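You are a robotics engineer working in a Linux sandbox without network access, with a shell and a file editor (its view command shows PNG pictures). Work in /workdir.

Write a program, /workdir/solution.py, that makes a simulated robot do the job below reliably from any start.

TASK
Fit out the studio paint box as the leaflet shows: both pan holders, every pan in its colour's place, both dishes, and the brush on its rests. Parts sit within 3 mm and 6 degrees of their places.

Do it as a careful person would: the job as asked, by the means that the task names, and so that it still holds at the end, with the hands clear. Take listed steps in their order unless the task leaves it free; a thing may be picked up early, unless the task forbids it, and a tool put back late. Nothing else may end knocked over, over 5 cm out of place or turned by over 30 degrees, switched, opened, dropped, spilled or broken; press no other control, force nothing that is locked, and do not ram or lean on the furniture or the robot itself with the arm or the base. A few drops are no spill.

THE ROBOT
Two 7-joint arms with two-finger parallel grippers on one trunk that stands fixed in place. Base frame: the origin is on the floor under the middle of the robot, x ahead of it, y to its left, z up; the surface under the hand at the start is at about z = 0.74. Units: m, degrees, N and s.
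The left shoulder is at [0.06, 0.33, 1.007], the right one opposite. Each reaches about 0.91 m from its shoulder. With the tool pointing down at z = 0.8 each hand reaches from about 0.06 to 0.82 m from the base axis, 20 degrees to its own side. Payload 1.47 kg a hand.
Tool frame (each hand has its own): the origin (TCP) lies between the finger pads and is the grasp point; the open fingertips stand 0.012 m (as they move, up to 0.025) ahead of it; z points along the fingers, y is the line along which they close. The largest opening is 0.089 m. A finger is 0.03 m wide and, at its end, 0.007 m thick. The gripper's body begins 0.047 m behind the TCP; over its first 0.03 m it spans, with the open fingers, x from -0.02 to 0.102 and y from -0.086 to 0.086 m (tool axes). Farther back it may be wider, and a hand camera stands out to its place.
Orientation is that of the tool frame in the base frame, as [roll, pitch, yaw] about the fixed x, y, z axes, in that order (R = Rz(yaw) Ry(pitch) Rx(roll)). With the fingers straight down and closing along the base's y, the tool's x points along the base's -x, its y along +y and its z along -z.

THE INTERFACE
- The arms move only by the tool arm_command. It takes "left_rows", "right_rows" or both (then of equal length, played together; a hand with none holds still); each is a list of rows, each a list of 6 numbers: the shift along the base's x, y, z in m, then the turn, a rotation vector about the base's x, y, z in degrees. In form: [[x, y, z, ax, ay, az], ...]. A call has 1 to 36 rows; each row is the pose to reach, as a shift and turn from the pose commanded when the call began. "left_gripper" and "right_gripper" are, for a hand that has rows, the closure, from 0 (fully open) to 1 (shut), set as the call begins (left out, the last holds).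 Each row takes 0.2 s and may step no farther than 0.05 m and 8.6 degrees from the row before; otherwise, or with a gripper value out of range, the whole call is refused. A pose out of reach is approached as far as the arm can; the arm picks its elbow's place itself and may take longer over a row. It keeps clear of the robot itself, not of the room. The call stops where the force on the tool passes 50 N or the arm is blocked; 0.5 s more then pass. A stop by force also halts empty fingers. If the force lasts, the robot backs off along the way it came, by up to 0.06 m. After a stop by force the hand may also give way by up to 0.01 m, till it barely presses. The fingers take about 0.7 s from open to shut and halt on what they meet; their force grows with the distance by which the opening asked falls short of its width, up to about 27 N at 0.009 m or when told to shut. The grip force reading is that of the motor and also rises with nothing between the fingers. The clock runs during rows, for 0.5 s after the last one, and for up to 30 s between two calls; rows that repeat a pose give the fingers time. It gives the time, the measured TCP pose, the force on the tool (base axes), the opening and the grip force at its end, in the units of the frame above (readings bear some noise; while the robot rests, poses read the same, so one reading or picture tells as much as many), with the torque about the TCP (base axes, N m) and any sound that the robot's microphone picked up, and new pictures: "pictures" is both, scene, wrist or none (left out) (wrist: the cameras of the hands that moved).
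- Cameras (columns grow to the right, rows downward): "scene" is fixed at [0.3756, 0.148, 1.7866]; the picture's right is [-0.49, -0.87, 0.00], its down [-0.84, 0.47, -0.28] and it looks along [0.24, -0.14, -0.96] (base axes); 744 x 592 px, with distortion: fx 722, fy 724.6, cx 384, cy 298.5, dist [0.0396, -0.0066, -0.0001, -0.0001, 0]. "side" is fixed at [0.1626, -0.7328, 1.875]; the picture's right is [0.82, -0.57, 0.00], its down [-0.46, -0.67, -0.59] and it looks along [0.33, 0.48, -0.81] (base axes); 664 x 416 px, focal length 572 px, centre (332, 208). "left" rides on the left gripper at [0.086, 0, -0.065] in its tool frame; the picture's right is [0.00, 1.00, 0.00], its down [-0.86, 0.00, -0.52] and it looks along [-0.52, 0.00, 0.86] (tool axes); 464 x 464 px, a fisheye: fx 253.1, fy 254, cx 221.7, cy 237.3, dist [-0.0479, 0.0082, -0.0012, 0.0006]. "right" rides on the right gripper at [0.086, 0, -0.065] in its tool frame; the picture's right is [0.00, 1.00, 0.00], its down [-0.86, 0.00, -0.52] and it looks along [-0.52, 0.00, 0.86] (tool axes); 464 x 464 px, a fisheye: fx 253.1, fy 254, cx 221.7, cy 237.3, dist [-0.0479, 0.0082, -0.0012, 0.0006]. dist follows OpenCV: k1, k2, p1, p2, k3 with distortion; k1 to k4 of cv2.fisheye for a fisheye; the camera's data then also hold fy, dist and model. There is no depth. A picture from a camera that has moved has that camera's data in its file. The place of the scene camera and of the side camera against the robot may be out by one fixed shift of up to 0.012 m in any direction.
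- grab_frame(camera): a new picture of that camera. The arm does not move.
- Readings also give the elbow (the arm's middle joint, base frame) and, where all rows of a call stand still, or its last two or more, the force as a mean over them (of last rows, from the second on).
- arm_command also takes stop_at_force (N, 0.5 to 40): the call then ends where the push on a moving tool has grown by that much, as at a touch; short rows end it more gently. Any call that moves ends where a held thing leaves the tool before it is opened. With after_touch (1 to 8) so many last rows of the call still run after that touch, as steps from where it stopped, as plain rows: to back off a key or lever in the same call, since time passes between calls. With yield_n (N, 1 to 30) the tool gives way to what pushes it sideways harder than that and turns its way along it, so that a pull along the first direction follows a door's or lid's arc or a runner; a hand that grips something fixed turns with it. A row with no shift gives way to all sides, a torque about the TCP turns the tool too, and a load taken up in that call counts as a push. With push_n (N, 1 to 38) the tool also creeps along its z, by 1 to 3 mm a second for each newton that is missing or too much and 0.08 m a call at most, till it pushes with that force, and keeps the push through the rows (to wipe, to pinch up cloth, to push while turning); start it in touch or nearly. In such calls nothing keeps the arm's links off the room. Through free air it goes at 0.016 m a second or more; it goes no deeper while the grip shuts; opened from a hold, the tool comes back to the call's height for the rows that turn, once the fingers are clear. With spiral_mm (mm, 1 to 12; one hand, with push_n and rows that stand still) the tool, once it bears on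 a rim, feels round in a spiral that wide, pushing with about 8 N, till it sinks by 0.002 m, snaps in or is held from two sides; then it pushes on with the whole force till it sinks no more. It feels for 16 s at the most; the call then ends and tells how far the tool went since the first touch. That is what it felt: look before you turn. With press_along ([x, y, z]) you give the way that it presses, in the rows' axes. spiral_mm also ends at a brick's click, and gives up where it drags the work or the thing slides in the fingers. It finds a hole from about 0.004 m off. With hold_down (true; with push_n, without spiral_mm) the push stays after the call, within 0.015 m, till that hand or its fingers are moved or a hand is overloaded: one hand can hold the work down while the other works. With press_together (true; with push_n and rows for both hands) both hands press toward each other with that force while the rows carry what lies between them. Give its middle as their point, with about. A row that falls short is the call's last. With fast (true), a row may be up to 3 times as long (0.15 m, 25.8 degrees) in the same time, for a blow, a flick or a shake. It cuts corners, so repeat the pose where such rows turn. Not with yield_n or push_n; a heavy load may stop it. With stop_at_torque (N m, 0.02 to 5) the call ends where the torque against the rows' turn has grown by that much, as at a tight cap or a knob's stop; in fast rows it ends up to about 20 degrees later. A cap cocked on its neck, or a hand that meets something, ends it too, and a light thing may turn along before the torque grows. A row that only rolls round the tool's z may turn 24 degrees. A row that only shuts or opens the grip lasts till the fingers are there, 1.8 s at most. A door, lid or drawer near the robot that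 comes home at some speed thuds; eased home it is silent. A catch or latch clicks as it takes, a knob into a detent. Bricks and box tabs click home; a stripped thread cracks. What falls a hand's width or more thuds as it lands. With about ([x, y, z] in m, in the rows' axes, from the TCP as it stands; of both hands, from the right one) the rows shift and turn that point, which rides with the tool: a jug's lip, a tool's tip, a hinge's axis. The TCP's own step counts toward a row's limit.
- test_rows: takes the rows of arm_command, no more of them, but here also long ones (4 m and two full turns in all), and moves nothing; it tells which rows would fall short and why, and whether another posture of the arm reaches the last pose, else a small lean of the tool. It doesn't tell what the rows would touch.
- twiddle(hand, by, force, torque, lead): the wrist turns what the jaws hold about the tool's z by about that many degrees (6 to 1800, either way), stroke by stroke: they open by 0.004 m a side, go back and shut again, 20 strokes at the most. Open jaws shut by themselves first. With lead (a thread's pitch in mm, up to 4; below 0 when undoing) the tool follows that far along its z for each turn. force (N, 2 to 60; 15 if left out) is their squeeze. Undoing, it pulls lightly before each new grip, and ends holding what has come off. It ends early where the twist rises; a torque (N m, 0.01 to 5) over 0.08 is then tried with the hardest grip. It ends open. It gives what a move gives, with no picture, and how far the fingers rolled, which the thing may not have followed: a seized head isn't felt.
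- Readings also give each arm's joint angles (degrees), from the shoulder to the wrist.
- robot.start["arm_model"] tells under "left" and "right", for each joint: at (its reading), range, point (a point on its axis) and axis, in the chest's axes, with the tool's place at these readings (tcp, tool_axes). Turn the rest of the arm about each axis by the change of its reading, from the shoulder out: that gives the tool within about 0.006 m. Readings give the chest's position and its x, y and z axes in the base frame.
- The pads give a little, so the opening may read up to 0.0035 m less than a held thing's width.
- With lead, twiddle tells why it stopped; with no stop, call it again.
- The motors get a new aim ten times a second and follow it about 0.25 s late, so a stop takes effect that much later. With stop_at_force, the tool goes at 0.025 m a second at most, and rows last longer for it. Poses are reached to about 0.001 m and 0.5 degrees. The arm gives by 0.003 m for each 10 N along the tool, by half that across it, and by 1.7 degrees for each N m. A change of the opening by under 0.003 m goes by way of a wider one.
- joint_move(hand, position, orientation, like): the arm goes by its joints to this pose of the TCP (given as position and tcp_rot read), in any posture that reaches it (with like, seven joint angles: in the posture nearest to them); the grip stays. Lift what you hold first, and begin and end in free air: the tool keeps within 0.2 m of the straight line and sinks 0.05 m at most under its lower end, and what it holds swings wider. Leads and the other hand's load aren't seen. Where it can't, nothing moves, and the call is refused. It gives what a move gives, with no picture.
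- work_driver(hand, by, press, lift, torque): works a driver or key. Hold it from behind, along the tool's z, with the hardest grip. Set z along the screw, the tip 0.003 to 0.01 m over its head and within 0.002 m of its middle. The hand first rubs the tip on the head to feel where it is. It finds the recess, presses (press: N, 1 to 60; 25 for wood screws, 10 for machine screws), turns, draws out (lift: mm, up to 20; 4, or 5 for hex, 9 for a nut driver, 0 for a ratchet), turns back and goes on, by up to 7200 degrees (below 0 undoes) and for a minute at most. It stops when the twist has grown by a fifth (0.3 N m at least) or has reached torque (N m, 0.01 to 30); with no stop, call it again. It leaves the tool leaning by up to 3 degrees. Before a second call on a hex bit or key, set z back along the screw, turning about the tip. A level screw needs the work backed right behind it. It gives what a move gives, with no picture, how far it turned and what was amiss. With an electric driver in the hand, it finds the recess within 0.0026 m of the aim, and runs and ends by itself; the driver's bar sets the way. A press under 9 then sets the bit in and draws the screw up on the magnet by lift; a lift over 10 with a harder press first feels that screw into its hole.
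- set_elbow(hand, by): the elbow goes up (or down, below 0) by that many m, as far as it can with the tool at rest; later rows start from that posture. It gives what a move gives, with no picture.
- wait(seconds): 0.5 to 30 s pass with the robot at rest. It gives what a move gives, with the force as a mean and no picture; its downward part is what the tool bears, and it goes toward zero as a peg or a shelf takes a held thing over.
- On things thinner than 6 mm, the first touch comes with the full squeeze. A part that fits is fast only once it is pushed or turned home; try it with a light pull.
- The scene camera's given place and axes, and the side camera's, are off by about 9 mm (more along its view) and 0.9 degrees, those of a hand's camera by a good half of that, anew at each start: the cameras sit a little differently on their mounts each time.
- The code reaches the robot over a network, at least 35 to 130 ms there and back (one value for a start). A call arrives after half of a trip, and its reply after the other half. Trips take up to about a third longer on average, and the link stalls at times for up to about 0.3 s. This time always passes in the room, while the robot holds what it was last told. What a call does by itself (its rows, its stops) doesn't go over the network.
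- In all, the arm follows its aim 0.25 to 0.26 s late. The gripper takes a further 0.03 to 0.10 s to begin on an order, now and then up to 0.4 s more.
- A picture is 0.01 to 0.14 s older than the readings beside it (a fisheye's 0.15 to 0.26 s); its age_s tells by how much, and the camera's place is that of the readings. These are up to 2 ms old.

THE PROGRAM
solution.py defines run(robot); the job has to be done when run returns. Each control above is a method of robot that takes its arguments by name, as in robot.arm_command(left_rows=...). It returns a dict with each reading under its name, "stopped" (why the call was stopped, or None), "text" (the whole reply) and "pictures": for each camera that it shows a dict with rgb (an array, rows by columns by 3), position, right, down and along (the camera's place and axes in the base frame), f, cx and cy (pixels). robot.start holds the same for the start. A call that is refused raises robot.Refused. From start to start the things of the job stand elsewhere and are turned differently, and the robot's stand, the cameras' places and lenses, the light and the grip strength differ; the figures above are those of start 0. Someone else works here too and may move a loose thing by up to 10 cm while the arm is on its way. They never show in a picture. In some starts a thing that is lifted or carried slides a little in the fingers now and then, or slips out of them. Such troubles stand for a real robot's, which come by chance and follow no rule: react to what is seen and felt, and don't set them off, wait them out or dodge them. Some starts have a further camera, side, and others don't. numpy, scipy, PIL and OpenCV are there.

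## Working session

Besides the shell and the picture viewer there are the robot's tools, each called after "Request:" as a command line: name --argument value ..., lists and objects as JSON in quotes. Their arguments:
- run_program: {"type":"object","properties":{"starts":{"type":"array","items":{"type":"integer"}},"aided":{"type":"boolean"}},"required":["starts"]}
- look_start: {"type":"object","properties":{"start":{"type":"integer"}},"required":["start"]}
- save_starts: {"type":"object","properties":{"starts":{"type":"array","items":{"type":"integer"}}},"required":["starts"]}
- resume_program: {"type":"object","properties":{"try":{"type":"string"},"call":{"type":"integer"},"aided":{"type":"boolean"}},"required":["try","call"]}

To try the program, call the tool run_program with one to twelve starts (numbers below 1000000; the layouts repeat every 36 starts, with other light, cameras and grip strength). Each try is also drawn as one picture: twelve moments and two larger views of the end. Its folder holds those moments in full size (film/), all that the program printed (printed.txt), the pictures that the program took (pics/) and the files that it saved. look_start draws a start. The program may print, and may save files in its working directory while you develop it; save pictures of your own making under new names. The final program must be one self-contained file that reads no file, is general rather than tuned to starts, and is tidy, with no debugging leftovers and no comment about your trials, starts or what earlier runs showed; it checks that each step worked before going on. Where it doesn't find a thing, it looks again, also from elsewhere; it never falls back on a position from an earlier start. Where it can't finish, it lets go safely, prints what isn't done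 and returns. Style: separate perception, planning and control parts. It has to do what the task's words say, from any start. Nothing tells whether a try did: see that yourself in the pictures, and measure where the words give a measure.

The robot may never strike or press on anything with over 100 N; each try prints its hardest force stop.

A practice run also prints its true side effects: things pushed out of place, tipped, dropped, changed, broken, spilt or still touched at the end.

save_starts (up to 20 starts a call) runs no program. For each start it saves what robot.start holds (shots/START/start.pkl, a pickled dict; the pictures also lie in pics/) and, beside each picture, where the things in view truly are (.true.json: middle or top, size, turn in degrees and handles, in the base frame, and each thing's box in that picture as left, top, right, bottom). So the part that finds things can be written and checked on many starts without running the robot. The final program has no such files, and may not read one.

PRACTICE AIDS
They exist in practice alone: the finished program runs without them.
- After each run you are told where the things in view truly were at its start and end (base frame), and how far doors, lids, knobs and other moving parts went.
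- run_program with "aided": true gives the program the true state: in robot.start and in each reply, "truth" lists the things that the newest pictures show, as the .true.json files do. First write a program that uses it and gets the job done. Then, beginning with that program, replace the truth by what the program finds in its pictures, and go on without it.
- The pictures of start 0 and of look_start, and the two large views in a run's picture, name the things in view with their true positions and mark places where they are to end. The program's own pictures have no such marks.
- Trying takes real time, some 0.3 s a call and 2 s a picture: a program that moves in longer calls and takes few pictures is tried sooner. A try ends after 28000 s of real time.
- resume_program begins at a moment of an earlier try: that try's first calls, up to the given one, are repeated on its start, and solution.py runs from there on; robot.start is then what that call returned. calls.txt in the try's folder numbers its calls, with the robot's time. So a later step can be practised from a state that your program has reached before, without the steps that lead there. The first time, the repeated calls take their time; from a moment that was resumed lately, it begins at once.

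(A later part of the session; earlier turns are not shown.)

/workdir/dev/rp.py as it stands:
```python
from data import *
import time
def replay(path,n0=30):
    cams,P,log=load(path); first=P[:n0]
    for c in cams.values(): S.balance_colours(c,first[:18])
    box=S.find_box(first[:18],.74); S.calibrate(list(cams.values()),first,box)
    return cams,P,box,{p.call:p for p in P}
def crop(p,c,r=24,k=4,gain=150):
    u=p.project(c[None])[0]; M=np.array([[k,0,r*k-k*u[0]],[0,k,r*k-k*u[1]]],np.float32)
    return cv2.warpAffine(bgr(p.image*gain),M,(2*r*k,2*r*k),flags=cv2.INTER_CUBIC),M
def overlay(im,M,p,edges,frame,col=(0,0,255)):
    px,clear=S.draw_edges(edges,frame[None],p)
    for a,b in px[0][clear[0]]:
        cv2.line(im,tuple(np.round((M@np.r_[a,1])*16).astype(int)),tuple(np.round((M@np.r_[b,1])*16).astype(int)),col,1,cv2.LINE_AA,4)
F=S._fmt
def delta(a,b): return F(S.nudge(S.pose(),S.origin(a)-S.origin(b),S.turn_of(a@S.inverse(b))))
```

Request:
run_program --starts '[88,89,90,91,92,93,94,95,96,97]'

```text
start 88: the program ran to its end; ended at 1452 s after 487 calls; force stops 0; side effects: none; picture: runs/030_start88/film.png
truly, at the start (base frame, m): studio paint box middle [0.62, -0.1, 0.755], turned -90.0 degrees; full pan holder middle [0.728, 0.162, 0.77], turned -90.0 degrees; yellow full pan middle [0.677, 0.292, 0.749], turned -86.0 degrees; orange full pan middle [0.497, 0.059, 0.745], turned -178.0 degrees; red full pan middle [0.653, 0.224, 0.754], turned 15.0 degrees; pink full pan middle [0.518, 0.259, 0.745], turned -178.0 degrees; purple full pan middle [0.597, 0.029, 0.749], turned -104.0 degrees; blue full pan middle [0.78, -0.001, 0.745], turned 151.0 degrees; green full pan middle [0.664, 0.324, 0.745], turned -62.0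 degrees; half pan holder middle [0.79, 0.162, 0.77], turned -90.0 degrees; cream half pan middle [0.72, -0.45, 0.754], turned -140.0 degrees; gold half pan middle [0.586, -0.266, 0.754], turned 10.0 degrees; brown half pan middle [0.565, -0.35, 0.745], turned 165.0 degrees; green half pan middle [0.682, -0.413, 0.754], turned -116.0 degrees; teal half pan middle [0.77, -0.486, 0.754], turned 49.0 degrees; blue half pan middle [0.782, -0.121, 0.745], turned -43.0 degrees
truly, at the end (base frame, m): studio paint box middle [0.62, -0.1, 0.755], turned -90.0 degrees; full pan holder middle [0.676, -0.1, 0.765], turned -90.0 degrees; yellow full pan middle [0.677, -0.021, 0.763], turned -90.0 degrees; orange full pan middle [0.677, -0.047, 0.763], turned -91.0 degrees; red full pan middle [0.676, -0.073, 0.763], turned 90.0 degrees; pink full pan middle [0.677, -0.1, 0.763], turned -90.0 degrees; purple full pan middle [0.676, -0.127, 0.763], turned -90.0 degrees; blue full pan middle [0.676, -0.153, 0.763], turned 90.0 degrees; green full pan middle [0.676, -0.179, 0.763], turned -90.0 degrees; half pan holder middle [0.625, -0.1, 0.765], turned 90.0 degrees; cream half pan middle [0.626, -0.019, 0.763], turned -90.0 degrees; gold half pan middle [0.625, -0.042, 0.763], turned 90.0 degrees; brown half pan middle [0.625, -0.066, 0.763], turned -90.0 degrees; green half pan middle [0.625, -0.088, 0.763], turned -90.0 degrees; teal half pan middle [0.626, -0.111, 0.763], turned -90.0 degrees; blue half pan middle [0.626, -0.135, 0.763], turned -90.0 degrees
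Setback: the hand met something on its way down to the half pan holder.
Setback: no way was found to fill full pan 5.
Setback: the full pan is not where it was seen.
The paint box is fitted out.
calls 488 real 1593s cpu 260s

start 89: the program ran to its end; ended at 1062 s after 377 calls; force stops 0; side effects: none; picture: runs/030_start89/film.png
truly, at the start (base frame, m): studio paint box middle [0.521, 0.034, 0.755], turned 17.0 degrees; full pan holder middle [0.678, 0.312, 0.77], turned -90.0 degrees; yellow full pan middle [0.673, 0.177, 0.745], turned 79.0 degrees; orange full pan middle [0.602, 0.348, 0.754], turned -68.0 degrees; red full pan middle [0.583, 0.508, 0.745], turned -144.0 degrees; pink full pan middle [0.52, 0.421, 0.752], turned -123.0 degrees; purple full pan middle [0.7, 0.013, 0.745], turned -30.0 degrees; blue full pan middle [0.739, 0.09, 0.745], turned 91.0 degrees; green full pan middle [0.739, 0.136, 0.745], turned -2.0 degrees; half pan holder middle [0.74, 0.312, 0.77], turned -90.0 degrees; cream half pan middle [0.761, -0.267, 0.751], turned -130.0 degrees; gold half pan middle [0.742, -0.05, 0.745], turned 164.0 degrees; brown half pan middle [0.686, 0.061, 0.745], turned -176.0 degrees; green half pan middle [0.54, -0.181, 0.754], turned -66.0 degrees; teal half pan middle [0.606, -0.382, 0.745], turned -58.0 degrees; blue half pan middle [0.646, -0.325, 0.754], turned 85.0 degrees
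truly, at the end (base frame, m): studio paint box middle [0.52, 0.034, 0.755], turned 17.0 degrees; full pan holder middle [0.505, 0.088, 0.765], turned 17.0 degrees; yellow full pan middle [0.429, 0.064, 0.763], turned -164.0 degrees; orange full pan middle [0.454, 0.072, 0.763], turned 17.0 degrees; red full pan middle [0.48, 0.08, 0.763], turned -163.0 degrees; pink full pan middle [0.505, 0.088, 0.763], turned -164.0 degrees; purple full pan middle [0.53, 0.095, 0.763], turned 17.0 degrees; blue full pan middle [0.555, 0.103, 0.763], turned 16.0 degrees; green full pan middle [0.581, 0.11, 0.763], turned 17.0 degrees; half pan holder middle [0.518, 0.039, 0.765], turned 17.0 degrees; cream half pan middle [0.441, 0.015, 0.763], turned 17.0 degrees; gold half pan middle [0.463, 0.022, 0.763], turned -163.0 degrees; brown half pan middle [0.485, 0.029, 0.763], turned -164.0 degrees; green half pan middle [0.507, 0.036, 0.763], turned -163.0 degrees; teal half pan middle [0.53, 0.042, 0.763], turned 17.0 degrees; blue half pan middle [0.552, 0.049, 0.763], turned -164.0 degrees
Setback: the fingers do not hold the half pan as they should.
The paint box is fitted out.
calls 378 real 1242s cpu 133s

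start 90: the program ran to its end; ended at 895 s after 328 calls; force stops 0; side effects: none; picture: runs/030_start90/film.png
truly, at the start (base frame, m): studio paint box middle [0.496, -0.01, 0.755], turned 12.0 degrees; full pan holder middle [0.728, 0.262, 0.77], turned -90.0 degrees; yellow full pan middle [0.765, 0.09, 0.745], turned -13.0 degrees; orange full pan middle [0.678, 0.035, 0.745], turned -37.0 degrees; red full pan middle [0.685, 0.36, 0.754], turned -113.0 degrees; pink full pan middle [0.457, 0.244, 0.745], turned -127.0 degrees; purple full pan middle [0.634, 0.468, 0.745], turned 149.0 degrees; blue full pan middle [0.688, 0.129, 0.745], turned -129.0 degrees; green full pan middle [0.532, 0.193, 0.745], turned -148.0 degrees; half pan holder middle [0.79, 0.262, 0.77], turned -90.0 degrees; cream half pan middle [0.718, -0.328, 0.754], turned -40.0 degrees; gold half pan middle [0.633, -0.169, 0.754], turned -27.0 degrees; brown half pan middle [0.72, 0.032, 0.745], turned -172.0 degrees; green half pan middle [0.516, -0.152, 0.745], turned 54.0 degrees; teal half pan middle [0.681, -0.057, 0.745], turned 20.0 degrees; blue half pan middle [0.766, 0.018, 0.745], turned 49.0 degrees
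truly, at the end (base frame, m): studio paint box middle [0.496, -0.01, 0.755], turned 12.0 degrees; full pan holder middle [0.484, 0.044, 0.765], turned 12.0 degrees; yellow full pan middle [0.407, 0.027, 0.763], turned 12.0 degrees; orange full pan middle [0.432, 0.033, 0.763], turned 12.0 degrees; red full pan middle [0.458, 0.039, 0.763], turned -168.0 degrees; pink full pan middle [0.484, 0.044, 0.763], turned -168.0 degrees; purple full pan middle [0.51, 0.05, 0.763], turned -168.0 degrees; blue full pan middle [0.535, 0.055, 0.763], turned -168.0 degrees; green full pan middle [0.561, 0.062, 0.763], turned -168.0 degrees; half pan holder middle [0.495, -0.005, 0.765], turned -168.0 degrees; cream half pan middle [0.416, -0.022, 0.763], turned 12.0 degrees; gold half pan middle [0.439, -0.017, 0.763], turned 12.0 degrees; brown half pan middle [0.462, -0.012, 0.763], turned -168.0 degrees; green half pan middle [0.484, -0.007, 0.763], turned 12.0 degrees; teal half pan middle [0.506, -0.003, 0.763], turned 12.0 degrees; blue half pan middle [0.529, 0.003, 0.763], turned 12.0 degrees
Setback: the left hand stopped short (stopped in row 7 (left hand): the held thing left the tool; the commanded pose is now the measured one).
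The paint box is fitted out.
calls 329 real 1033s cpu 101s

start 91: the program ran to its end; ended at 1044 s after 372 calls; force stops 0; side effects: none; picture: runs/030_start91/film.png
truly, at the start (base frame, m): studio paint box middle [0.554, 0.105, 0.755], turned -91.0 degrees; full pan holder middle [0.678, 0.362, 0.77], turned -90.0 degrees; yellow full pan middle [0.801, 0.431, 0.745], turned -115.0 degrees; orange full pan middle [0.442, 0.559, 0.745], turned -57.0 degrees; red full pan middle [0.458, 0.314, 0.745], turned -95.0 degrees; pink full pan middle [0.645, 0.322, 0.754], turned 88.0 degrees; purple full pan middle [0.741, 0.477, 0.754], turned -61.0 degrees; blue full pan middle [0.492, 0.262, 0.745], turned 1.0 degrees; green full pan middle [0.738, 0.199, 0.745], turned -146.0 degrees; half pan holder middle [0.74, 0.362, 0.77], turned -90.0 degrees; cream half pan middle [0.669, -0.145, 0.754], turned 121.0 degrees; gold half pan middle [0.745, -0.069, 0.754], turned -130.0 degrees; brown half pan middle [0.772, -0.233, 0.745], turned -18.0 degrees; green half pan middle [0.391, -0.124, 0.745], turned 136.0 degrees; teal half pan middle [0.6, -0.208, 0.754], turned 98.0 degrees; blue half pan middle [0.698, -0.064, 0.754], turned -116.0 degrees
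truly, at the end (base frame, m): studio paint box middle [0.554, 0.105, 0.755], turned -91.0 degrees; full pan holder middle [0.61, 0.104, 0.765], turned -91.0 degrees; yellow full pan middle [0.611, 0.183, 0.763], turned -91.0 degrees; orange full pan middle [0.61, 0.157, 0.763], turned 89.0 degrees; red full pan middle [0.61, 0.13, 0.763], turned -91.0 degrees; pink full pan middle [0.61, 0.104, 0.763], turned -91.0 degrees; purple full pan middle [0.609, 0.077, 0.763], turned 89.0 degrees; blue full pan middle [0.609, 0.051, 0.763], turned -90.0 degrees; green full pan middle [0.609, 0.025, 0.763], turned 89.0 degrees; half pan holder middle [0.559, 0.105, 0.765], turned -91.0 degrees; cream half pan middle [0.56, 0.186, 0.763], turned -91.0 degrees; gold half pan middle [0.56, 0.163, 0.763], turned -91.0 degrees; brown half pan middle [0.56, 0.14, 0.763], turned 89.0 degrees; green half pan middle [0.559, 0.117, 0.763], turned -91.0 degrees; teal half pan middle [0.559, 0.094, 0.763], turned -91.0 degrees; blue half pan middle [0.559, 0.071, 0.763], turned -90.0 degrees
Setback: the left hand stopped short (stopped in row 20 (left hand): the held thing left the tool; the commanded pose is now the measured one).
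Setback: the right hand stopped short (stopped in row 11 (right hand): the held thing left the tool; the commanded pose is now the measured one).
Setback: the fingers do not hold the half pan as they should.
The paint box is fitted out.
calls 373 real 1231s cpu 144s

start 92: the program ran to its end; ended at 966 s after 337 calls; force stops 0; side effects: none; picture: runs/030_start92/film.png
truly, at the start (base frame, m): studio paint box middle [0.57, 0.1, 0.755], turned -90.0 degrees; full pan holder middle [0.678, 0.362, 0.77], turned -90.0 degrees; yellow full pan middle [0.442, 0.061, 0.745], turned 121.0 degrees; orange full pan middle [0.369, 0.463, 0.745], turned 143.0 degrees; red full pan middle [0.711, 0.172, 0.745], turned 176.0 degrees; pink full pan middle [0.499, 0.522, 0.745], turned 118.0 degrees; purple full pan middle [0.526, 0.286, 0.754], turned 44.0 degrees; blue full pan middle [0.628, 0.352, 0.754], turned -22.0 degrees; green full pan middle [0.716, 0.244, 0.752], turned -1.0 degrees; half pan holder middle [0.74, 0.362, 0.77], turned -90.0 degrees; cream half pan middle [0.855, -0.207, 0.745], turned -103.0 degrees; gold half pan middle [0.69, 0.037, 0.745], turned -32.0 degrees; brown half pan middle [0.534, -0.08, 0.754], turned -65.0 degrees; green half pan middle [0.673, -0.136, 0.754], turned -171.0 degrees; teal half pan middle [0.582, -0.147, 0.754], turned 58.0 degrees; blue half pan middle [0.748, 0.04, 0.745], turned 24.0 degrees
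truly, at the end (base frame, m): studio paint box middle [0.57, 0.1, 0.755], turned -90.0 degrees; full pan holder middle [0.626, 0.1, 0.765], turned -90.0 degrees; yellow full pan middle [0.626, 0.179, 0.763], turned -91.0 degrees; orange full pan middle [0.626, 0.153, 0.763], turned 90.0 degrees; red full pan middle [0.626, 0.126, 0.763], turned -91.0 degrees; pink full pan middle [0.626, 0.1, 0.763], turned 90.0 degrees; purple full pan middle [0.626, 0.073, 0.763], turned -90.0 degrees; blue full pan middle [0.626, 0.047, 0.763], turned -90.0 degrees; green full pan middle [0.626, 0.02, 0.763], turned -90.0 degrees; half pan holder middle [0.575, 0.1, 0.765], turned -90.0 degrees; cream half pan middle [0.575, 0.181, 0.763], turned 90.0 degrees; gold half pan middle [0.575, 0.158, 0.763], turned 90.0 degrees; brown half pan middle [0.575, 0.135, 0.763], turned 90.0 degrees; green half pan middle [0.575, 0.111, 0.763], turned -89.0 degrees; teal half pan middle [0.575, 0.089, 0.763], turned 90.0 degrees; blue half pan middle [0.575, 0.065, 0.763], turned -90.0 degrees
The paint box is fitted out.
calls 338 real 1071s cpu 86s

start 93: the program ran to its end; ended at 1043 s after 363 calls; force stops 0; side effects: none; picture: runs/030_start93/film.png
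truly, at the start (base frame, m): studio paint box middle [0.57, 0.0, 0.755], turned -90.0 degrees; full pan holder middle [0.678, 0.262, 0.77], turned -90.0 degrees; yellow full pan middle [0.461, 0.345, 0.745], turned 66.0 degrees; orange full pan middle [0.859, 0.246, 0.745], turned 88.0 degrees; red full pan middle [0.471, 0.246, 0.745], turned 71.0 degrees; pink full pan middle [0.583, 0.363, 0.754], turned -36.0 degrees; purple full pan middle [0.811, 0.27, 0.745], turned 149.0 degrees; blue full pan middle [0.706, 0.139, 0.751], turned 161.0 degrees; green full pan middle [0.641, 0.392, 0.749], turned -90.0 degrees; half pan holder middle [0.74, 0.262, 0.77], turned -90.0 degrees; cream half pan middle [0.588, -0.405, 0.745], turned -84.0 degrees; gold half pan middle [0.476, -0.379, 0.745], turned 143.0 degrees; brown half pan middle [0.71, 0.052, 0.745], turned 57.0 degrees; green half pan middle [0.345, -0.284, 0.745], turned 121.0 degrees; teal half pan middle [0.732, -0.124, 0.745], turned 143.0 degrees; blue half pan middle [0.649, -0.201, 0.754], turned -149.0 degrees
truly, at the end (base frame, m): studio paint box middle [0.57, 0.0, 0.755], turned -90.0 degrees; full pan holder middle [0.626, 0.001, 0.765], turned -90.0 degrees; yellow full pan middle [0.627, 0.08, 0.763], turned -90.0 degrees; orange full pan middle [0.626, 0.053, 0.763], turned 90.0 degrees; red full pan middle [0.626, 0.027, 0.763], turned 90.0 degrees; pink full pan middle [0.626, 0.001, 0.763], turned -90.0 degrees; purple full pan middle [0.626, -0.026, 0.763], turned 90.0 degrees; blue full pan middle [0.626, -0.052, 0.763], turned 90.0 degrees; green full pan middle [0.626, -0.078, 0.763], turned 90.0 degrees; half pan holder middle [0.575, 0.0, 0.765], turned -90.0 degrees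; cream half pan middle [0.576, 0.081, 0.763], turned 90.0 degrees; gold half pan middle [0.576, 0.058, 0.763], turned -90.0 degrees; brown half pan middle [0.575, 0.035, 0.763], turned 89.0 degrees; green half pan middle [0.576, 0.011, 0.763], turned -90.0 degrees; teal half pan middle [0.575, -0.011, 0.763], turned -90.0 degrees; blue half pan middle [0.576, -0.035, 0.763], turned -90.0 degrees
Setback: the fingers do not hold the full pan as they should.
The paint box is fitted out.
calls 364 real 1188s cpu 130s

start 94: the program ran to its end; ended at 922 s after 332 calls; force stops 0; side effects: none; picture: runs/030_start94/film.png
truly, at the start (base frame, m): studio paint box middle [0.482, 0.016, 0.755], turned -4.0 degrees; full pan holder middle [0.678, 0.262, 0.77], turned -90.0 degrees; yellow full pan middle [0.699, 0.132, 0.749], turned 93.0 degrees; orange full pan middle [0.641, 0.373, 0.754], turned -104.0 degrees; red full pan middle [0.642, 0.032, 0.745], turned 90.0 degrees; pink full pan middle [0.725, 0.07, 0.745], turned 116.0 degrees; purple full pan middle [0.561, 0.227, 0.754], turned -11.0 degrees; blue full pan middle [0.48, 0.244, 0.745], turned 38.0 degrees; green full pan middle [0.824, 0.318, 0.745], turned 9.0 degrees; half pan holder middle [0.74, 0.262, 0.77], turned -90.0 degrees; cream half pan middle [0.673, -0.081, 0.745], turned 124.0 degrees; gold half pan middle [0.765, -0.235, 0.749], turned 78.0 degrees; brown half pan middle [0.415, -0.402, 0.745], turned 29.0 degrees; green half pan middle [0.572, -0.237, 0.754], turned -71.0 degrees; teal half pan middle [0.638, -0.156, 0.754], turned -92.0 degrees; blue half pan middle [0.64, -0.214, 0.754], turned -93.0 degrees
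truly, at the end (base frame, m): studio paint box middle [0.481, 0.017, 0.755], turned -4.0 degrees; full pan holder middle [0.485, 0.073, 0.765], turned -4.0 degrees; yellow full pan middle [0.407, 0.079, 0.763], turned 176.0 degrees; orange full pan middle [0.433, 0.077, 0.763], turned 175.0 degrees; red full pan middle [0.459, 0.075, 0.763], turned 176.0 degrees; pink full pan middle [0.485, 0.072, 0.763], turned 176.0 degrees; purple full pan middle [0.512, 0.071, 0.763], turned -4.0 degrees; blue full pan middle [0.539, 0.069, 0.763], turned -4.0 degrees; green full pan middle [0.564, 0.066, 0.763], turned -4.0 degrees; half pan holder middle [0.482, 0.021, 0.765], turned -4.0 degrees; cream half pan middle [0.401, 0.027, 0.763], turned 176.0 degrees; gold half pan middle [0.424, 0.025, 0.763], turned 176.0 degrees; brown half pan middle [0.447, 0.024, 0.763], turned -4.0 degrees; green half pan middle [0.47, 0.022, 0.763], turned -4.0 degrees; teal half pan middle [0.493, 0.02, 0.763], turned 176.0 degrees; blue half pan middle [0.517, 0.019, 0.763], turned -4.0 degrees
Setback: the right hand stopped short (stopped in row 8 (right hand): the held thing left the tool; the commanded pose is now the measured one).
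The paint box is fitted out.
calls 333 real 1063s cpu 114s

start 95: the program ran to its end; ended at 765 s after 275 calls; force stops 0; side effects: none; picture: runs/030_start95/film.png
truly, at the start (base frame, m): studio paint box middle [0.435, -0.063, 0.755], turned -173.0 degrees; full pan holder middle [0.681, 0.176, 0.77], turned -87.0 degrees; yellow full pan middle [0.728, 0.023, 0.745], turned 173.0 degrees; orange full pan middle [0.534, 0.222, 0.754], turned -45.0 degrees; red full pan middle [0.701, -0.208, 0.745], turned -47.0 degrees; pink full pan middle [0.43, 0.109, 0.745], turned 49.0 degrees; purple full pan middle [0.64, 0.115, 0.754], turned 28.0 degrees; blue full pan middle [0.694, 0.311, 0.745], turned -70.0 degrees; green full pan middle [0.416, 0.278, 0.745], turned -83.0 degrees; half pan holder middle [0.743, 0.179, 0.77], turned -87.0 degrees; cream half pan middle [0.377, -0.306, 0.745], turned 76.0 degrees; gold half pan middle [0.744, -0.138, 0.745], turned -96.0 degrees; brown half pan middle [0.416, -0.273, 0.745], turned 131.0 degrees; green half pan middle [0.505, -0.492, 0.745], turned -34.0 degrees; teal half pan middle [0.682, -0.346, 0.754], turned -75.0 degrees; blue half pan middle [0.667, -0.072, 0.745], turned -82.0 degrees
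truly, at the end (base frame, m): studio paint box middle [0.435, -0.063, 0.755], turned -173.0 degrees; full pan holder middle [0.442, -0.119, 0.765], turned 7.0 degrees; yellow full pan middle [0.521, -0.109, 0.763], turned -173.0 degrees; orange full pan middle [0.495, -0.112, 0.763], turned 7.0 degrees; red full pan middle [0.469, -0.116, 0.763], turned 7.0 degrees; pink full pan middle [0.443, -0.119, 0.763], turned 7.0 degrees; purple full pan middle [0.417, -0.122, 0.763], turned 7.0 degrees; blue full pan middle [0.39, -0.126, 0.763], turned 7.0 degrees; green full pan middle [0.364, -0.129, 0.763], turned -173.0 degrees; half pan holder middle [0.436, -0.068, 0.765], turned 7.0 degrees; cream half pan middle [0.516, -0.057, 0.763], turned -173.0 degrees; gold half pan middle [0.494, -0.06, 0.763], turned 7.0 degrees; brown half pan middle [0.471, -0.063, 0.763], turned -173.0 degrees; green half pan middle [0.448, -0.066, 0.763], turned -173.0 degrees; teal half pan middle [0.425, -0.069, 0.763], turned 7.0 degrees; blue half pan middle [0.401, -0.072, 0.763], turned 8.0 degrees
The paint box is fitted out.
calls 276 real 955s cpu 80s

start 96: the program ran to its end; ended at 913 s after 319 calls; force stops 0; side effects: none; picture: runs/030_start96/film.png
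truly, at the start (base frame, m): studio paint box middle [0.449, -0.081, 0.755], turned -174.0 degrees; full pan holder middle [0.678, 0.162, 0.77], turned -90.0 degrees; yellow full pan middle [0.645, 0.332, 0.745], turned 62.0 degrees; orange full pan middle [0.504, 0.264, 0.745], turned 140.0 degrees; red full pan middle [0.77, 0.208, 0.745], turned -23.0 degrees; pink full pan middle [0.616, 0.043, 0.752], turned 166.0 degrees; purple full pan middle [0.631, -0.105, 0.745], turned -174.0 degrees; blue full pan middle [0.476, 0.19, 0.745], turned 104.0 degrees; green full pan middle [0.587, 0.342, 0.745], turned 106.0 degrees; half pan holder middle [0.74, 0.162, 0.77], turned -90.0 degrees; cream half pan middle [0.697, -0.21, 0.745], turned 179.0 degrees; gold half pan middle [0.62, -0.34, 0.754], turned 73.0 degrees; brown half pan middle [0.728, -0.137, 0.745], turned 89.0 degrees; green half pan middle [0.513, -0.288, 0.748], turned 175.0 degrees; teal half pan middle [0.632, -0.384, 0.754], turned -14.0 degrees; blue half pan middle [0.741, -0.232, 0.745], turned 111.0 degrees
truly, at the end (base frame, m): studio paint box middle [0.449, -0.081, 0.755], turned -174.0 degrees; full pan holder middle [0.455, -0.137, 0.765], turned 6.0 degrees; yellow full pan middle [0.534, -0.129, 0.763], turned 6.0 degrees; orange full pan middle [0.508, -0.131, 0.763], turned -174.0 degrees; red full pan middle [0.481, -0.134, 0.763], turned -174.0 degrees; pink full pan middle [0.455, -0.137, 0.763], turned -175.0 degrees; purple full pan middle [0.428, -0.139, 0.763], turned -174.0 degrees; blue full pan middle [0.402, -0.142, 0.763], turned -174.0 degrees; green full pan middle [0.376, -0.144, 0.763], turned -174.0 degrees; half pan holder middle [0.45, -0.087, 0.765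], turned 6.0 degrees; cream half pan middle [0.531, -0.078, 0.763], turned -174.0 degrees; gold half pan middle [0.508, -0.08, 0.763], turned -175.0 degrees; brown half pan middle [0.485, -0.083, 0.763], turned 6.0 degrees; green half pan middle [0.461, -0.085, 0.763], turned 6.0 degrees; teal half pan middle [0.439, -0.088, 0.763], turned 6.0 degrees; blue half pan middle [0.415, -0.09, 0.763], turned -173.0 degrees
Setback: the fingers do not hold the full pan as they should.
The paint box is fitted out.
calls 320 real 1076s cpu 120s

start 97: the program ran to its end; ended at 1032 s after 363 calls; force stops 0; side effects: none; picture: runs/030_start97/film.png
truly, at the start (base frame, m): studio paint box middle [0.516, 0.001, 0.755], turned 9.0 degrees; full pan holder middle [0.678, 0.262, 0.77], turned -90.0 degrees; yellow full pan middle [0.405, 0.171, 0.745], turned -148.0 degrees; orange full pan middle [0.699, 0.031, 0.745], turned 123.0 degrees; red full pan middle [0.647, 0.439, 0.745], turned -149.0 degrees; pink full pan middle [0.452, 0.184, 0.745], turned -151.0 degrees; purple full pan middle [0.353, 0.245, 0.745], turned -7.0 degrees; blue full pan middle [0.599, 0.472, 0.745], turned 167.0 degrees; green full pan middle [0.571, 0.337, 0.754], turned -139.0 degrees; half pan holder middle [0.74, 0.262, 0.77], turned -90.0 degrees; cream half pan middle [0.549, -0.307, 0.754], turned 25.0 degrees; gold half pan middle [0.724, -0.063, 0.745], turned -163.0 degrees; brown half pan middle [0.427, -0.204, 0.745], turned 174.0 degrees; green half pan middle [0.6, -0.365, 0.754], turned -122.0 degrees; teal half pan middle [0.66, -0.15, 0.754], turned -138.0 degrees; blue half pan middle [0.722, 0.093, 0.745], turned 133.0 degrees
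truly, at the end (base frame, m): studio paint box middle [0.509, 0.0, 0.755], turned 8.0 degrees; full pan holder middle [0.502, 0.056, 0.765], turned 8.0 degrees; yellow full pan middle [0.423, 0.045, 0.763], turned -172.0 degrees; orange full pan middle [0.449, 0.048, 0.763], turned -172.0 degrees; red full pan middle [0.476, 0.052, 0.763], turned -173.0 degrees; pink full pan middle [0.502, 0.056, 0.763], turned -172.0 degrees; purple full pan middle [0.528, 0.059, 0.763], turned 8.0 degrees; blue full pan middle [0.555, 0.062, 0.763], turned -173.0 degrees; green full pan middle [0.581, 0.066, 0.763], turned -173.0 degrees; half pan holder middle [0.509, 0.005, 0.765], turned 8.0 degrees; cream half pan middle [0.428, -0.006, 0.763], turned 8.0 degrees; gold half pan middle [0.451, -0.002, 0.763], turned -172.0 degrees; brown half pan middle [0.474, 0.001, 0.763], turned -172.0 degrees; green half pan middle [0.498, 0.003, 0.763], turned -172.0 degrees; teal half pan middle [0.52, 0.007, 0.763], turned -173.0 degrees; blue half pan middle [0.543, 0.01, 0.763], turned -172.0 degrees
Setback: the left hand stopped short (stopped in row 13 (left hand): the held thing left the tool; the commanded pose is now the measured one).
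The paint box is fitted out.
calls 364 real 1142s cpu 115s
```

```bash
cd /workdir
cat dev/ends.py; head -80 runs/030_start88/log.txt | cut -c1-220
```

```text
# rectified top view of the box from the last look-over pictures of runs
from data import *
from rp import *
out=[]
for d in sorted(glob.glob('/workdir/runs/'+sys.argv[1])):
    cams,P,box,C=replay(d); V=[p for p in P[-12:]]
    fr,q=S.fit(S.BOX.edges,box.frame,V,S.SLIDING,(8,5,3,2))
    u,v=np.meshgrid(np.arange(-120,120,.6),np.arange(88,-88,-.6)); pts=S.transform(fr,np.c_[u.ravel(),v.ravel(),0*u.ravel()+10]*S.MM).reshape(u.shape+(3,))
    best=sorted(V,key=lambda p:-p.shows(p.project(pts[::8,::8])).mean()+.3*np.linalg.norm((p.eye-S.origin(fr))[:2]))[0]
    im=bgr(S.sample(best.image,best.project(pts))*150); cv2.putText(im,d.split('/')[-1],(4,14),0,.5,(0,0,255),1); out.append(im)
while len(out)%4: out.append(0*out[0])
cv2.imwrite('/workdir/v/m.png',np.vstack([np.hstack(out[i:i+4]) for i in range(0,len(out),4)]))
35 box box [-0.0 -0.0 0.0|0.0 0.0 -0.0] 0.98
35 pockets full pan holder [0.88 0.69 0.63 0.45 0.49] [-0.     0.027 -0.026  0.053 -0.053]
35 pockets half pan holder [1.32 0.81 0.84 0.6  0.71] [-0.     0.023 -0.023  0.047 -0.046]
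35 pockets full pan holder [1.39 0.82 0.82 0.59 0.54] [-0.    -0.026  0.027 -0.053  0.053]
35 paint 0.02 2.44
35 paint 0.62 1.09
35 paint 1.07 1.35
35 paint 1.33 1.31
35 paint 0.64 1.87
35 paint 0.08 1.23
35 paint 1.24 1.74
35 paint 0.05 1.11
35 paint 0.34 1.52
35 paint 0.57 1.09
35 paint 1.44 1.37
35 paint 0.62 1.08
35 paint 0.31 1.01
35 paint 0.85 1.65
35 paint 0.18 0.96
35 paint 0.94 1.54
35 paint 0.92 1.21
35 paint 0.28 0.93
35 paint 0.45 0.98
35 paint 0.07 0.98
35 paint 0.50 0.97
35 paint 0.98 1.42
35 paint 0.06 1.10
35 paint 0.18 0.74
35 paint 0.09 1.00
35 paint 0.30 1.02
35 paint 0.19 0.99
35 paint 0.32 1.00
35 paint 0.44 0.98
35 paint 0.17 1.00
35 paint 0.19 0.99
35 paint 0.31 1.01
35 paint 0.08 1.02
35 paint 0.43 1.00
35 paint 0.40 1.03
35 paint 0.67 1.00
35 paint 0.74 0.83
35 paint 0.18 1.02
35 paint 0.07 1.02
35 paint 0.08 0.99
35 paint 0.07 1.00
35 scene 
   full pan holder <full pan holder 728.0,162.5,762.9 y90 l0 q0.72>
   half pan holder <half pan holder 789.8,162.6,762.8 y90 l0 q0.70>
   brush <brush 785.4,-372.2,760.7 y-91 l0 q0.88>
   dish 2 <dish 711.0,-347.0,759.4 y-8 l0 q0.77>
   dish 1 <dish 869.6,-383.3,750.8 y-10 l0 q0.68>
   full pan 6 <full pan 780.4,-0.4,744.1 y151 l0 q1.07>
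   half pan 1 <half pan 720.6,-450.3,753.1 y40 l0 q1.06>
   half pan 8 <half pan 485.7,-133.3,744.1 y129 l0 q1.04>
   full pan 2 <full pan 497.2,59.6,744.1 y2 l0 q1.02>
   full pan 4 <full pan 518.4,259.2,744.1 y3 l0 q1.02>
   half pan 2 <half pan 586.6,-267.2,753.1 y11 l0 q0.98>
   full pan 7 <full pan 664.1,324.6,744.1 y119 l0 q0.97>
   half pan 3 <half pan 565.4,-350.1,744.1 y167 l0 q0.95>
   half pan 6 <half pan 782.0,-121.4,744.1 y136 l0 q0.95>
   half pan 5 <half pan 770.5,-486.5,753.1 y48 l0 q0.89>
   half pan 7 <half pan 424.9,-296.7,744.1 y35 l0 q0.88>
   full pan 1 <full pan 676.5,292.6,748.6 y94 l90 q0.83>
   full pan 3 <full pan 653.5,224.3,753.1 y15 l0 q0.83>
   half pan 4 <half pan 682.0,-412.6,753.1 y65 l0 q0.81>
   full pan 5 <full pan 597.3,30.0,748.6 y-105 l90 q0.59>
   - <cradle 785.4,-372.2,749.7 y-91 l0 q1.00>
   - <mat 690.2,163.0,743.6 y90 l0 q0.73>
   - <mat 693.8,-371.2,743.6 y89 l0 q0.87>
   - <box 619.9,-99.7,757.1 y-90 l0 q0.97>
   - <leaflet 830.1,-100.1,739.1 y-90 l0 q0.95>
   missing [] clutter 186
38 pockets full pan holder [1.45 0.84 0.89 0.68 0.66] [-0.     0.026 -0.027  0.053 -0.053]
38 again <full pan holder 728.0,162.5,762.9 y90 l0 q0.72> <full pan holder 727.7,162.2,762.3 y90 l0 q0.77>
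38 carry left <full pan holder 727.7,162.2,762.3 y90 l0 q0.77> -> aside[400.0 0.0 744.3|0.0 0.0 90.0] w38/52 lean0 cost0.11 tip[ 0.  0. -1.]
39 track full pan holder [0.2 0.8 0.0|0.0 0.0 0.1] 0.91
41 held [-0.8 0.0 -0.6|0.0 -0.1 -0.0] 37.80
49 pockets full pan holder [1.33 0.78 0.75 0.65 0.68] [ 0.     0.027 -0.027  0.053 -0.053]
49 again <full pan holder 400.0,0.1,743.1 y90 l0 q0.77> <full pan holder 400.0,-0.3,743.5 y90 l0 q0.72>
49 carry right <full pan holder 400.0,-0.3,743.5 y90 l0 q0.72> -> full pan holder w38/52 lean0 cost0.16 tip[ 0. -0.  0.]
```

```bash
cd /workdir; grep -v ' paint \| pockets \| track \| held \| insert \| confirm \| tint \| proud \| scrub ' runs/030_start88/log.txt | grep -v '^   ' | cut -c1-200 | head -60; cd dev; timeout 500 python ends.py '030_*'
```

```text
35 box box [-0.0 -0.0 0.0|0.0 0.0 -0.0] 0.98
35 scene 
38 again <full pan holder 728.0,162.5,762.9 y90 l0 q0.72> <full pan holder 727.7,162.2,762.3 y90 l0 q0.77>
38 carry left <full pan holder 727.7,162.2,762.3 y90 l0 q0.77> -> aside[400.0 0.0 744.3|0.0 0.0 90.0] w38/52 lean0 cost0.11 tip[ 0.  0. -1.]
49 again <full pan holder 400.0,0.1,743.1 y90 l0 q0.77> <full pan holder 400.0,-0.3,743.5 y90 l0 q0.72>
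49 carry right <full pan holder 400.0,-0.3,743.5 y90 l0 q0.72> -> full pan holder w38/52 lean0 cost0.16 tip[ 0. -0.  0.]
66 again <half pan holder 789.8,162.6,762.8 y90 l0 q0.70> <half pan holder 790.0,162.4,763.1 y90 l0 q0.75>
66 carry left <half pan holder 790.0,162.4,763.1 y90 l0 q0.75> -> aside[400.0 0.0 744.3|-0.0 -0.0 -90.0] w27/42 lean12 cost2.70 tip[ 0. -0. -4.]
77 again <half pan holder 399.4,-0.6,747.0 y-90 l0 q0.75> <half pan holder 398.1,-0.4,743.6 y-90 l0 q0.75>
77 carry right <half pan holder 398.1,-0.4,743.6 y-90 l0 q0.75> -> half pan holder w27/41 lean0 cost0.16 tip[-0.  0.  0.]
81 PRINT Setback: the hand met something on its way down to the half pan holder.
102 box box [0.2 -0.7 0.0|0.0 0.0 0.0] 0.88
102 scene 
105 again <half pan holder 389.7,69.6,744.1 y90 l0 q0.63> <half pan holder 389.3,69.0,743.5 y90 l0 q0.78>
105 carry right <half pan holder 389.3,69.0,743.5 y90 l0 q0.78> -> half pan holder w27/41 lean0 cost0.24 tip[-0. -0.  0.]
136 box box [-0.0 -0.0 0.0|0.0 0.0 -0.0] 0.77
136 scene 
139 again <full pan 676.3,292.6,748.6 y94 l90 q0.84> <full pan 676.6,292.5,749.4 y82 l90 q0.72>
139 carry left <full pan 676.6,292.5,749.4 y82 l90 q0.72> -> aside[370.0 0.0 749.3|-23.5 23.5 87.7] w30/44 lean30 cost2.55 tip[-3.  0. -0.]
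150 again <full pan 370.0,-0.2,749.9 y90 l30 q0.72> <full pan 370.1,-1.0,744.1 y90 l0 q0.85>
150 carry right <full pan 370.1,-1.0,744.1 y90 l0 q0.85> -> full pan 1 w30/44 lean0 cost0.10 tip[ 0. -0.  0.]
159 carry right <full pan 497.4,59.9,744.1 y3 l0 q1.04> -> full pan 2 w30/44 lean0 cost0.17 tip[ 3. -0.  0.]
167 carry left <full pan 653.4,224.5,753.1 y15 l0 q0.90> -> aside[430.0 0.0 745.3|0.0 0.0 89.8] w19/33 lean0 cost0.10 tip[ 0.  -0.   1.5]
179 again <full pan 429.5,-0.7,744.0 y90 l0 q0.90> <full pan 429.6,-0.8,744.1 y91 l0 q0.92>
179 carry right <full pan 429.6,-0.8,744.1 y91 l0 q0.92> -> full pan 3 w30/44 lean0 cost0.11 tip[ 3. -0.  0.]
189 carry left <full pan 518.6,258.9,744.1 y3 l0 q0.98> -> aside[430.0 0.0 745.3|0.0 0.0 89.8] w19/33 lean0 cost0.10 tip[ 0.  -0.   1.5]
201 again <full pan 429.5,-0.2,744.3 y90 l0 q0.98> <full pan 430.6,-0.2,744.1 y92 l0 q0.80>
201 carry right <full pan 430.6,-0.2,744.1 y92 l0 q0.80> -> full pan 4 w30/44 lean0 cost0.11 tip[ 3. -0.  0.]
211 carry left <full pan 780.2,-1.2,744.1 y152 l0 q0.97> -> aside[430.0 0.0 747.6|11.7 -11.8 89.2] w30/44 lean24 cost0.91 tip[-6.  0.  0.]
223 again <full pan 430.7,0.1,746.4 y90 l15 q0.97> <full pan 430.4,-0.0,744.1 y89 l0 q0.97>
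223 carry right <full pan 430.4,-0.0,744.1 y89 l0 q0.97> -> full pan 6 w19/33 lean0 cost0.09 tip[ 0.  -0.   1.5]
232 carry left <full pan 664.2,324.1,744.1 y118 l0 q0.94> -> aside[430.0 0.0 745.3|0.0 0.0 89.9] w19/33 lean0 cost0.10 tip[ 0.  -0.   1.5]
244 again <full pan 429.9,-0.7,743.9 y90 l0 q0.94> <full pan 430.8,-0.9,744.1 y90 l0 q0.92>
244 carry right <full pan 430.8,-0.9,744.1 y90 l0 q0.92> -> full pan 7 w30/44 lean0 cost0.50 tip[12. -0.  0.]
258 again <full pan 627.2,-167.2,771.5 y94 l51 q0.21> <full pan 624.2,-168.4,772.6 y78 l54 q0.23>
261 again <full pan 627.4,-146.9,775.7 y96 l58 q0.19> <full pan 625.7,-138.7,762.1 y-1 l0 q0.15>
261 PRINT Setback: no way was found to fill full pan 5.
308 box box [-0.5 0.2 0.0|0.0 0.0 0.1] 0.84
308 scene 
311 again <full pan 597.1,29.2,748.6 y-104 l90 q0.94> <full pan 596.9,29.1,748.6 y-104 l90 q0.76>
311 carry left <full pan 596.9,29.1,748.6 y-104 l90 q0.76> -> aside[430.0 0.0 751.1|23.5 -23.5 87.7] w30/47 lean32 cost5.13 tip[12.  0.  3.]
312 PRINT Setback: the full pan is not where it was seen.
333 box box [-0.1 -0.1 0.0|0.0 0.0 -0.0] 0.80
333 scene 
336 again <full pan 596.9,29.1,748.6 y-109 l90 q0.56> <full pan 597.1,29.5,748.6 y-104 l90 q0.78>
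336 carry left <full pan 597.1,29.5,748.6 y-104 l90 q0.78> -> aside[430.0 0.0 751.1|23.5 -23.5 87.7] w30/47 lean32 cost5.12 tip[12.  0.  3.]
351 again <full pan 429.7,0.0,751.3 y90 l30 q0.78> <full pan 428.8,3.2,744.1 y85 l0 q0.89>
351 carry right <full pan 428.8,3.2,744.1 y85 l0 q0.89> -> full pan 5 w30/44 lean0 cost0.54 tip[ 0. -0.  0.]
361 carry right <half pan 720.5,-450.4,753.1 y40 l0 q1.06> -> half pan 1 w19/33 lean0 cost0.11 tip[ 3. -0.  0.]
369 carry right <half pan 586.2,-266.8,753.1 y12 l0 q0.82> -> half pan 2 w19/33 lean0 cost0.14 tip[ 6. -0.  0.]
377 carry right <half pan 565.4,-349.9,744.1 y-13 l0 q0.99> -> half pan 3 w19/33 lean0 cost0.31 tip[ 9. -0.  0.]
385 carry right <half pan 681.9,-412.8,753.1 y64 l0 q0.89> -> half pan 4 w19/33 lean0 cost0.14 tip[ 3. -0.  0.]
393 carry right <half pan 770.2,-486.2,753.1 y49 l0 q0.91> -> half pan 5 w19/33 lean12 cost0.90 tip[6.  0.  1.5]
403 carry right <half pan 782.0,-121.2,744.1 y137 l0 q0.94> -> aside[430.0 0.0 747.6|11.8 11.7 89.2] w16/30 lean12 cost0.51 tip[3. 0. 0.]
414 again <half pan 431.1,0.3,747.2 y90 l15 q0.94> <half pan 431.2,0.1,744.1 y90 l0 q0.87>
414 carry right <half pan 431.2,0.1,744.1 y90 l0 q0.87> -> half pan 6 w19/33 lean0 cost0.12 tip[ 3. -0.  0.]
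422 carry right <half pan 424.4,-296.8,744.1 y32 l0 q0.89> -> half pan 7 w19/33 lean0 cost0.14 tip[-3. -0.  0.]
430 carry right <half pan 485.9,-132.8,744.1 y131 l0 q0.97> -> half pan 8 w19/33 lean0 cost0.55 tip[ 3. -0.  0.]
442 again <dish 869.6,-383.3,750.4 y1 l0 q0.68> <dish 869.9,-383.4,751.0 y7 l0 q0.77>
442 carry right <dish 869.9,-383.4,751.0 y7 l0 q0.77> -> dish 1 w54/68 lean30 cost1.97 tip[ 0. -0.  2.]
```

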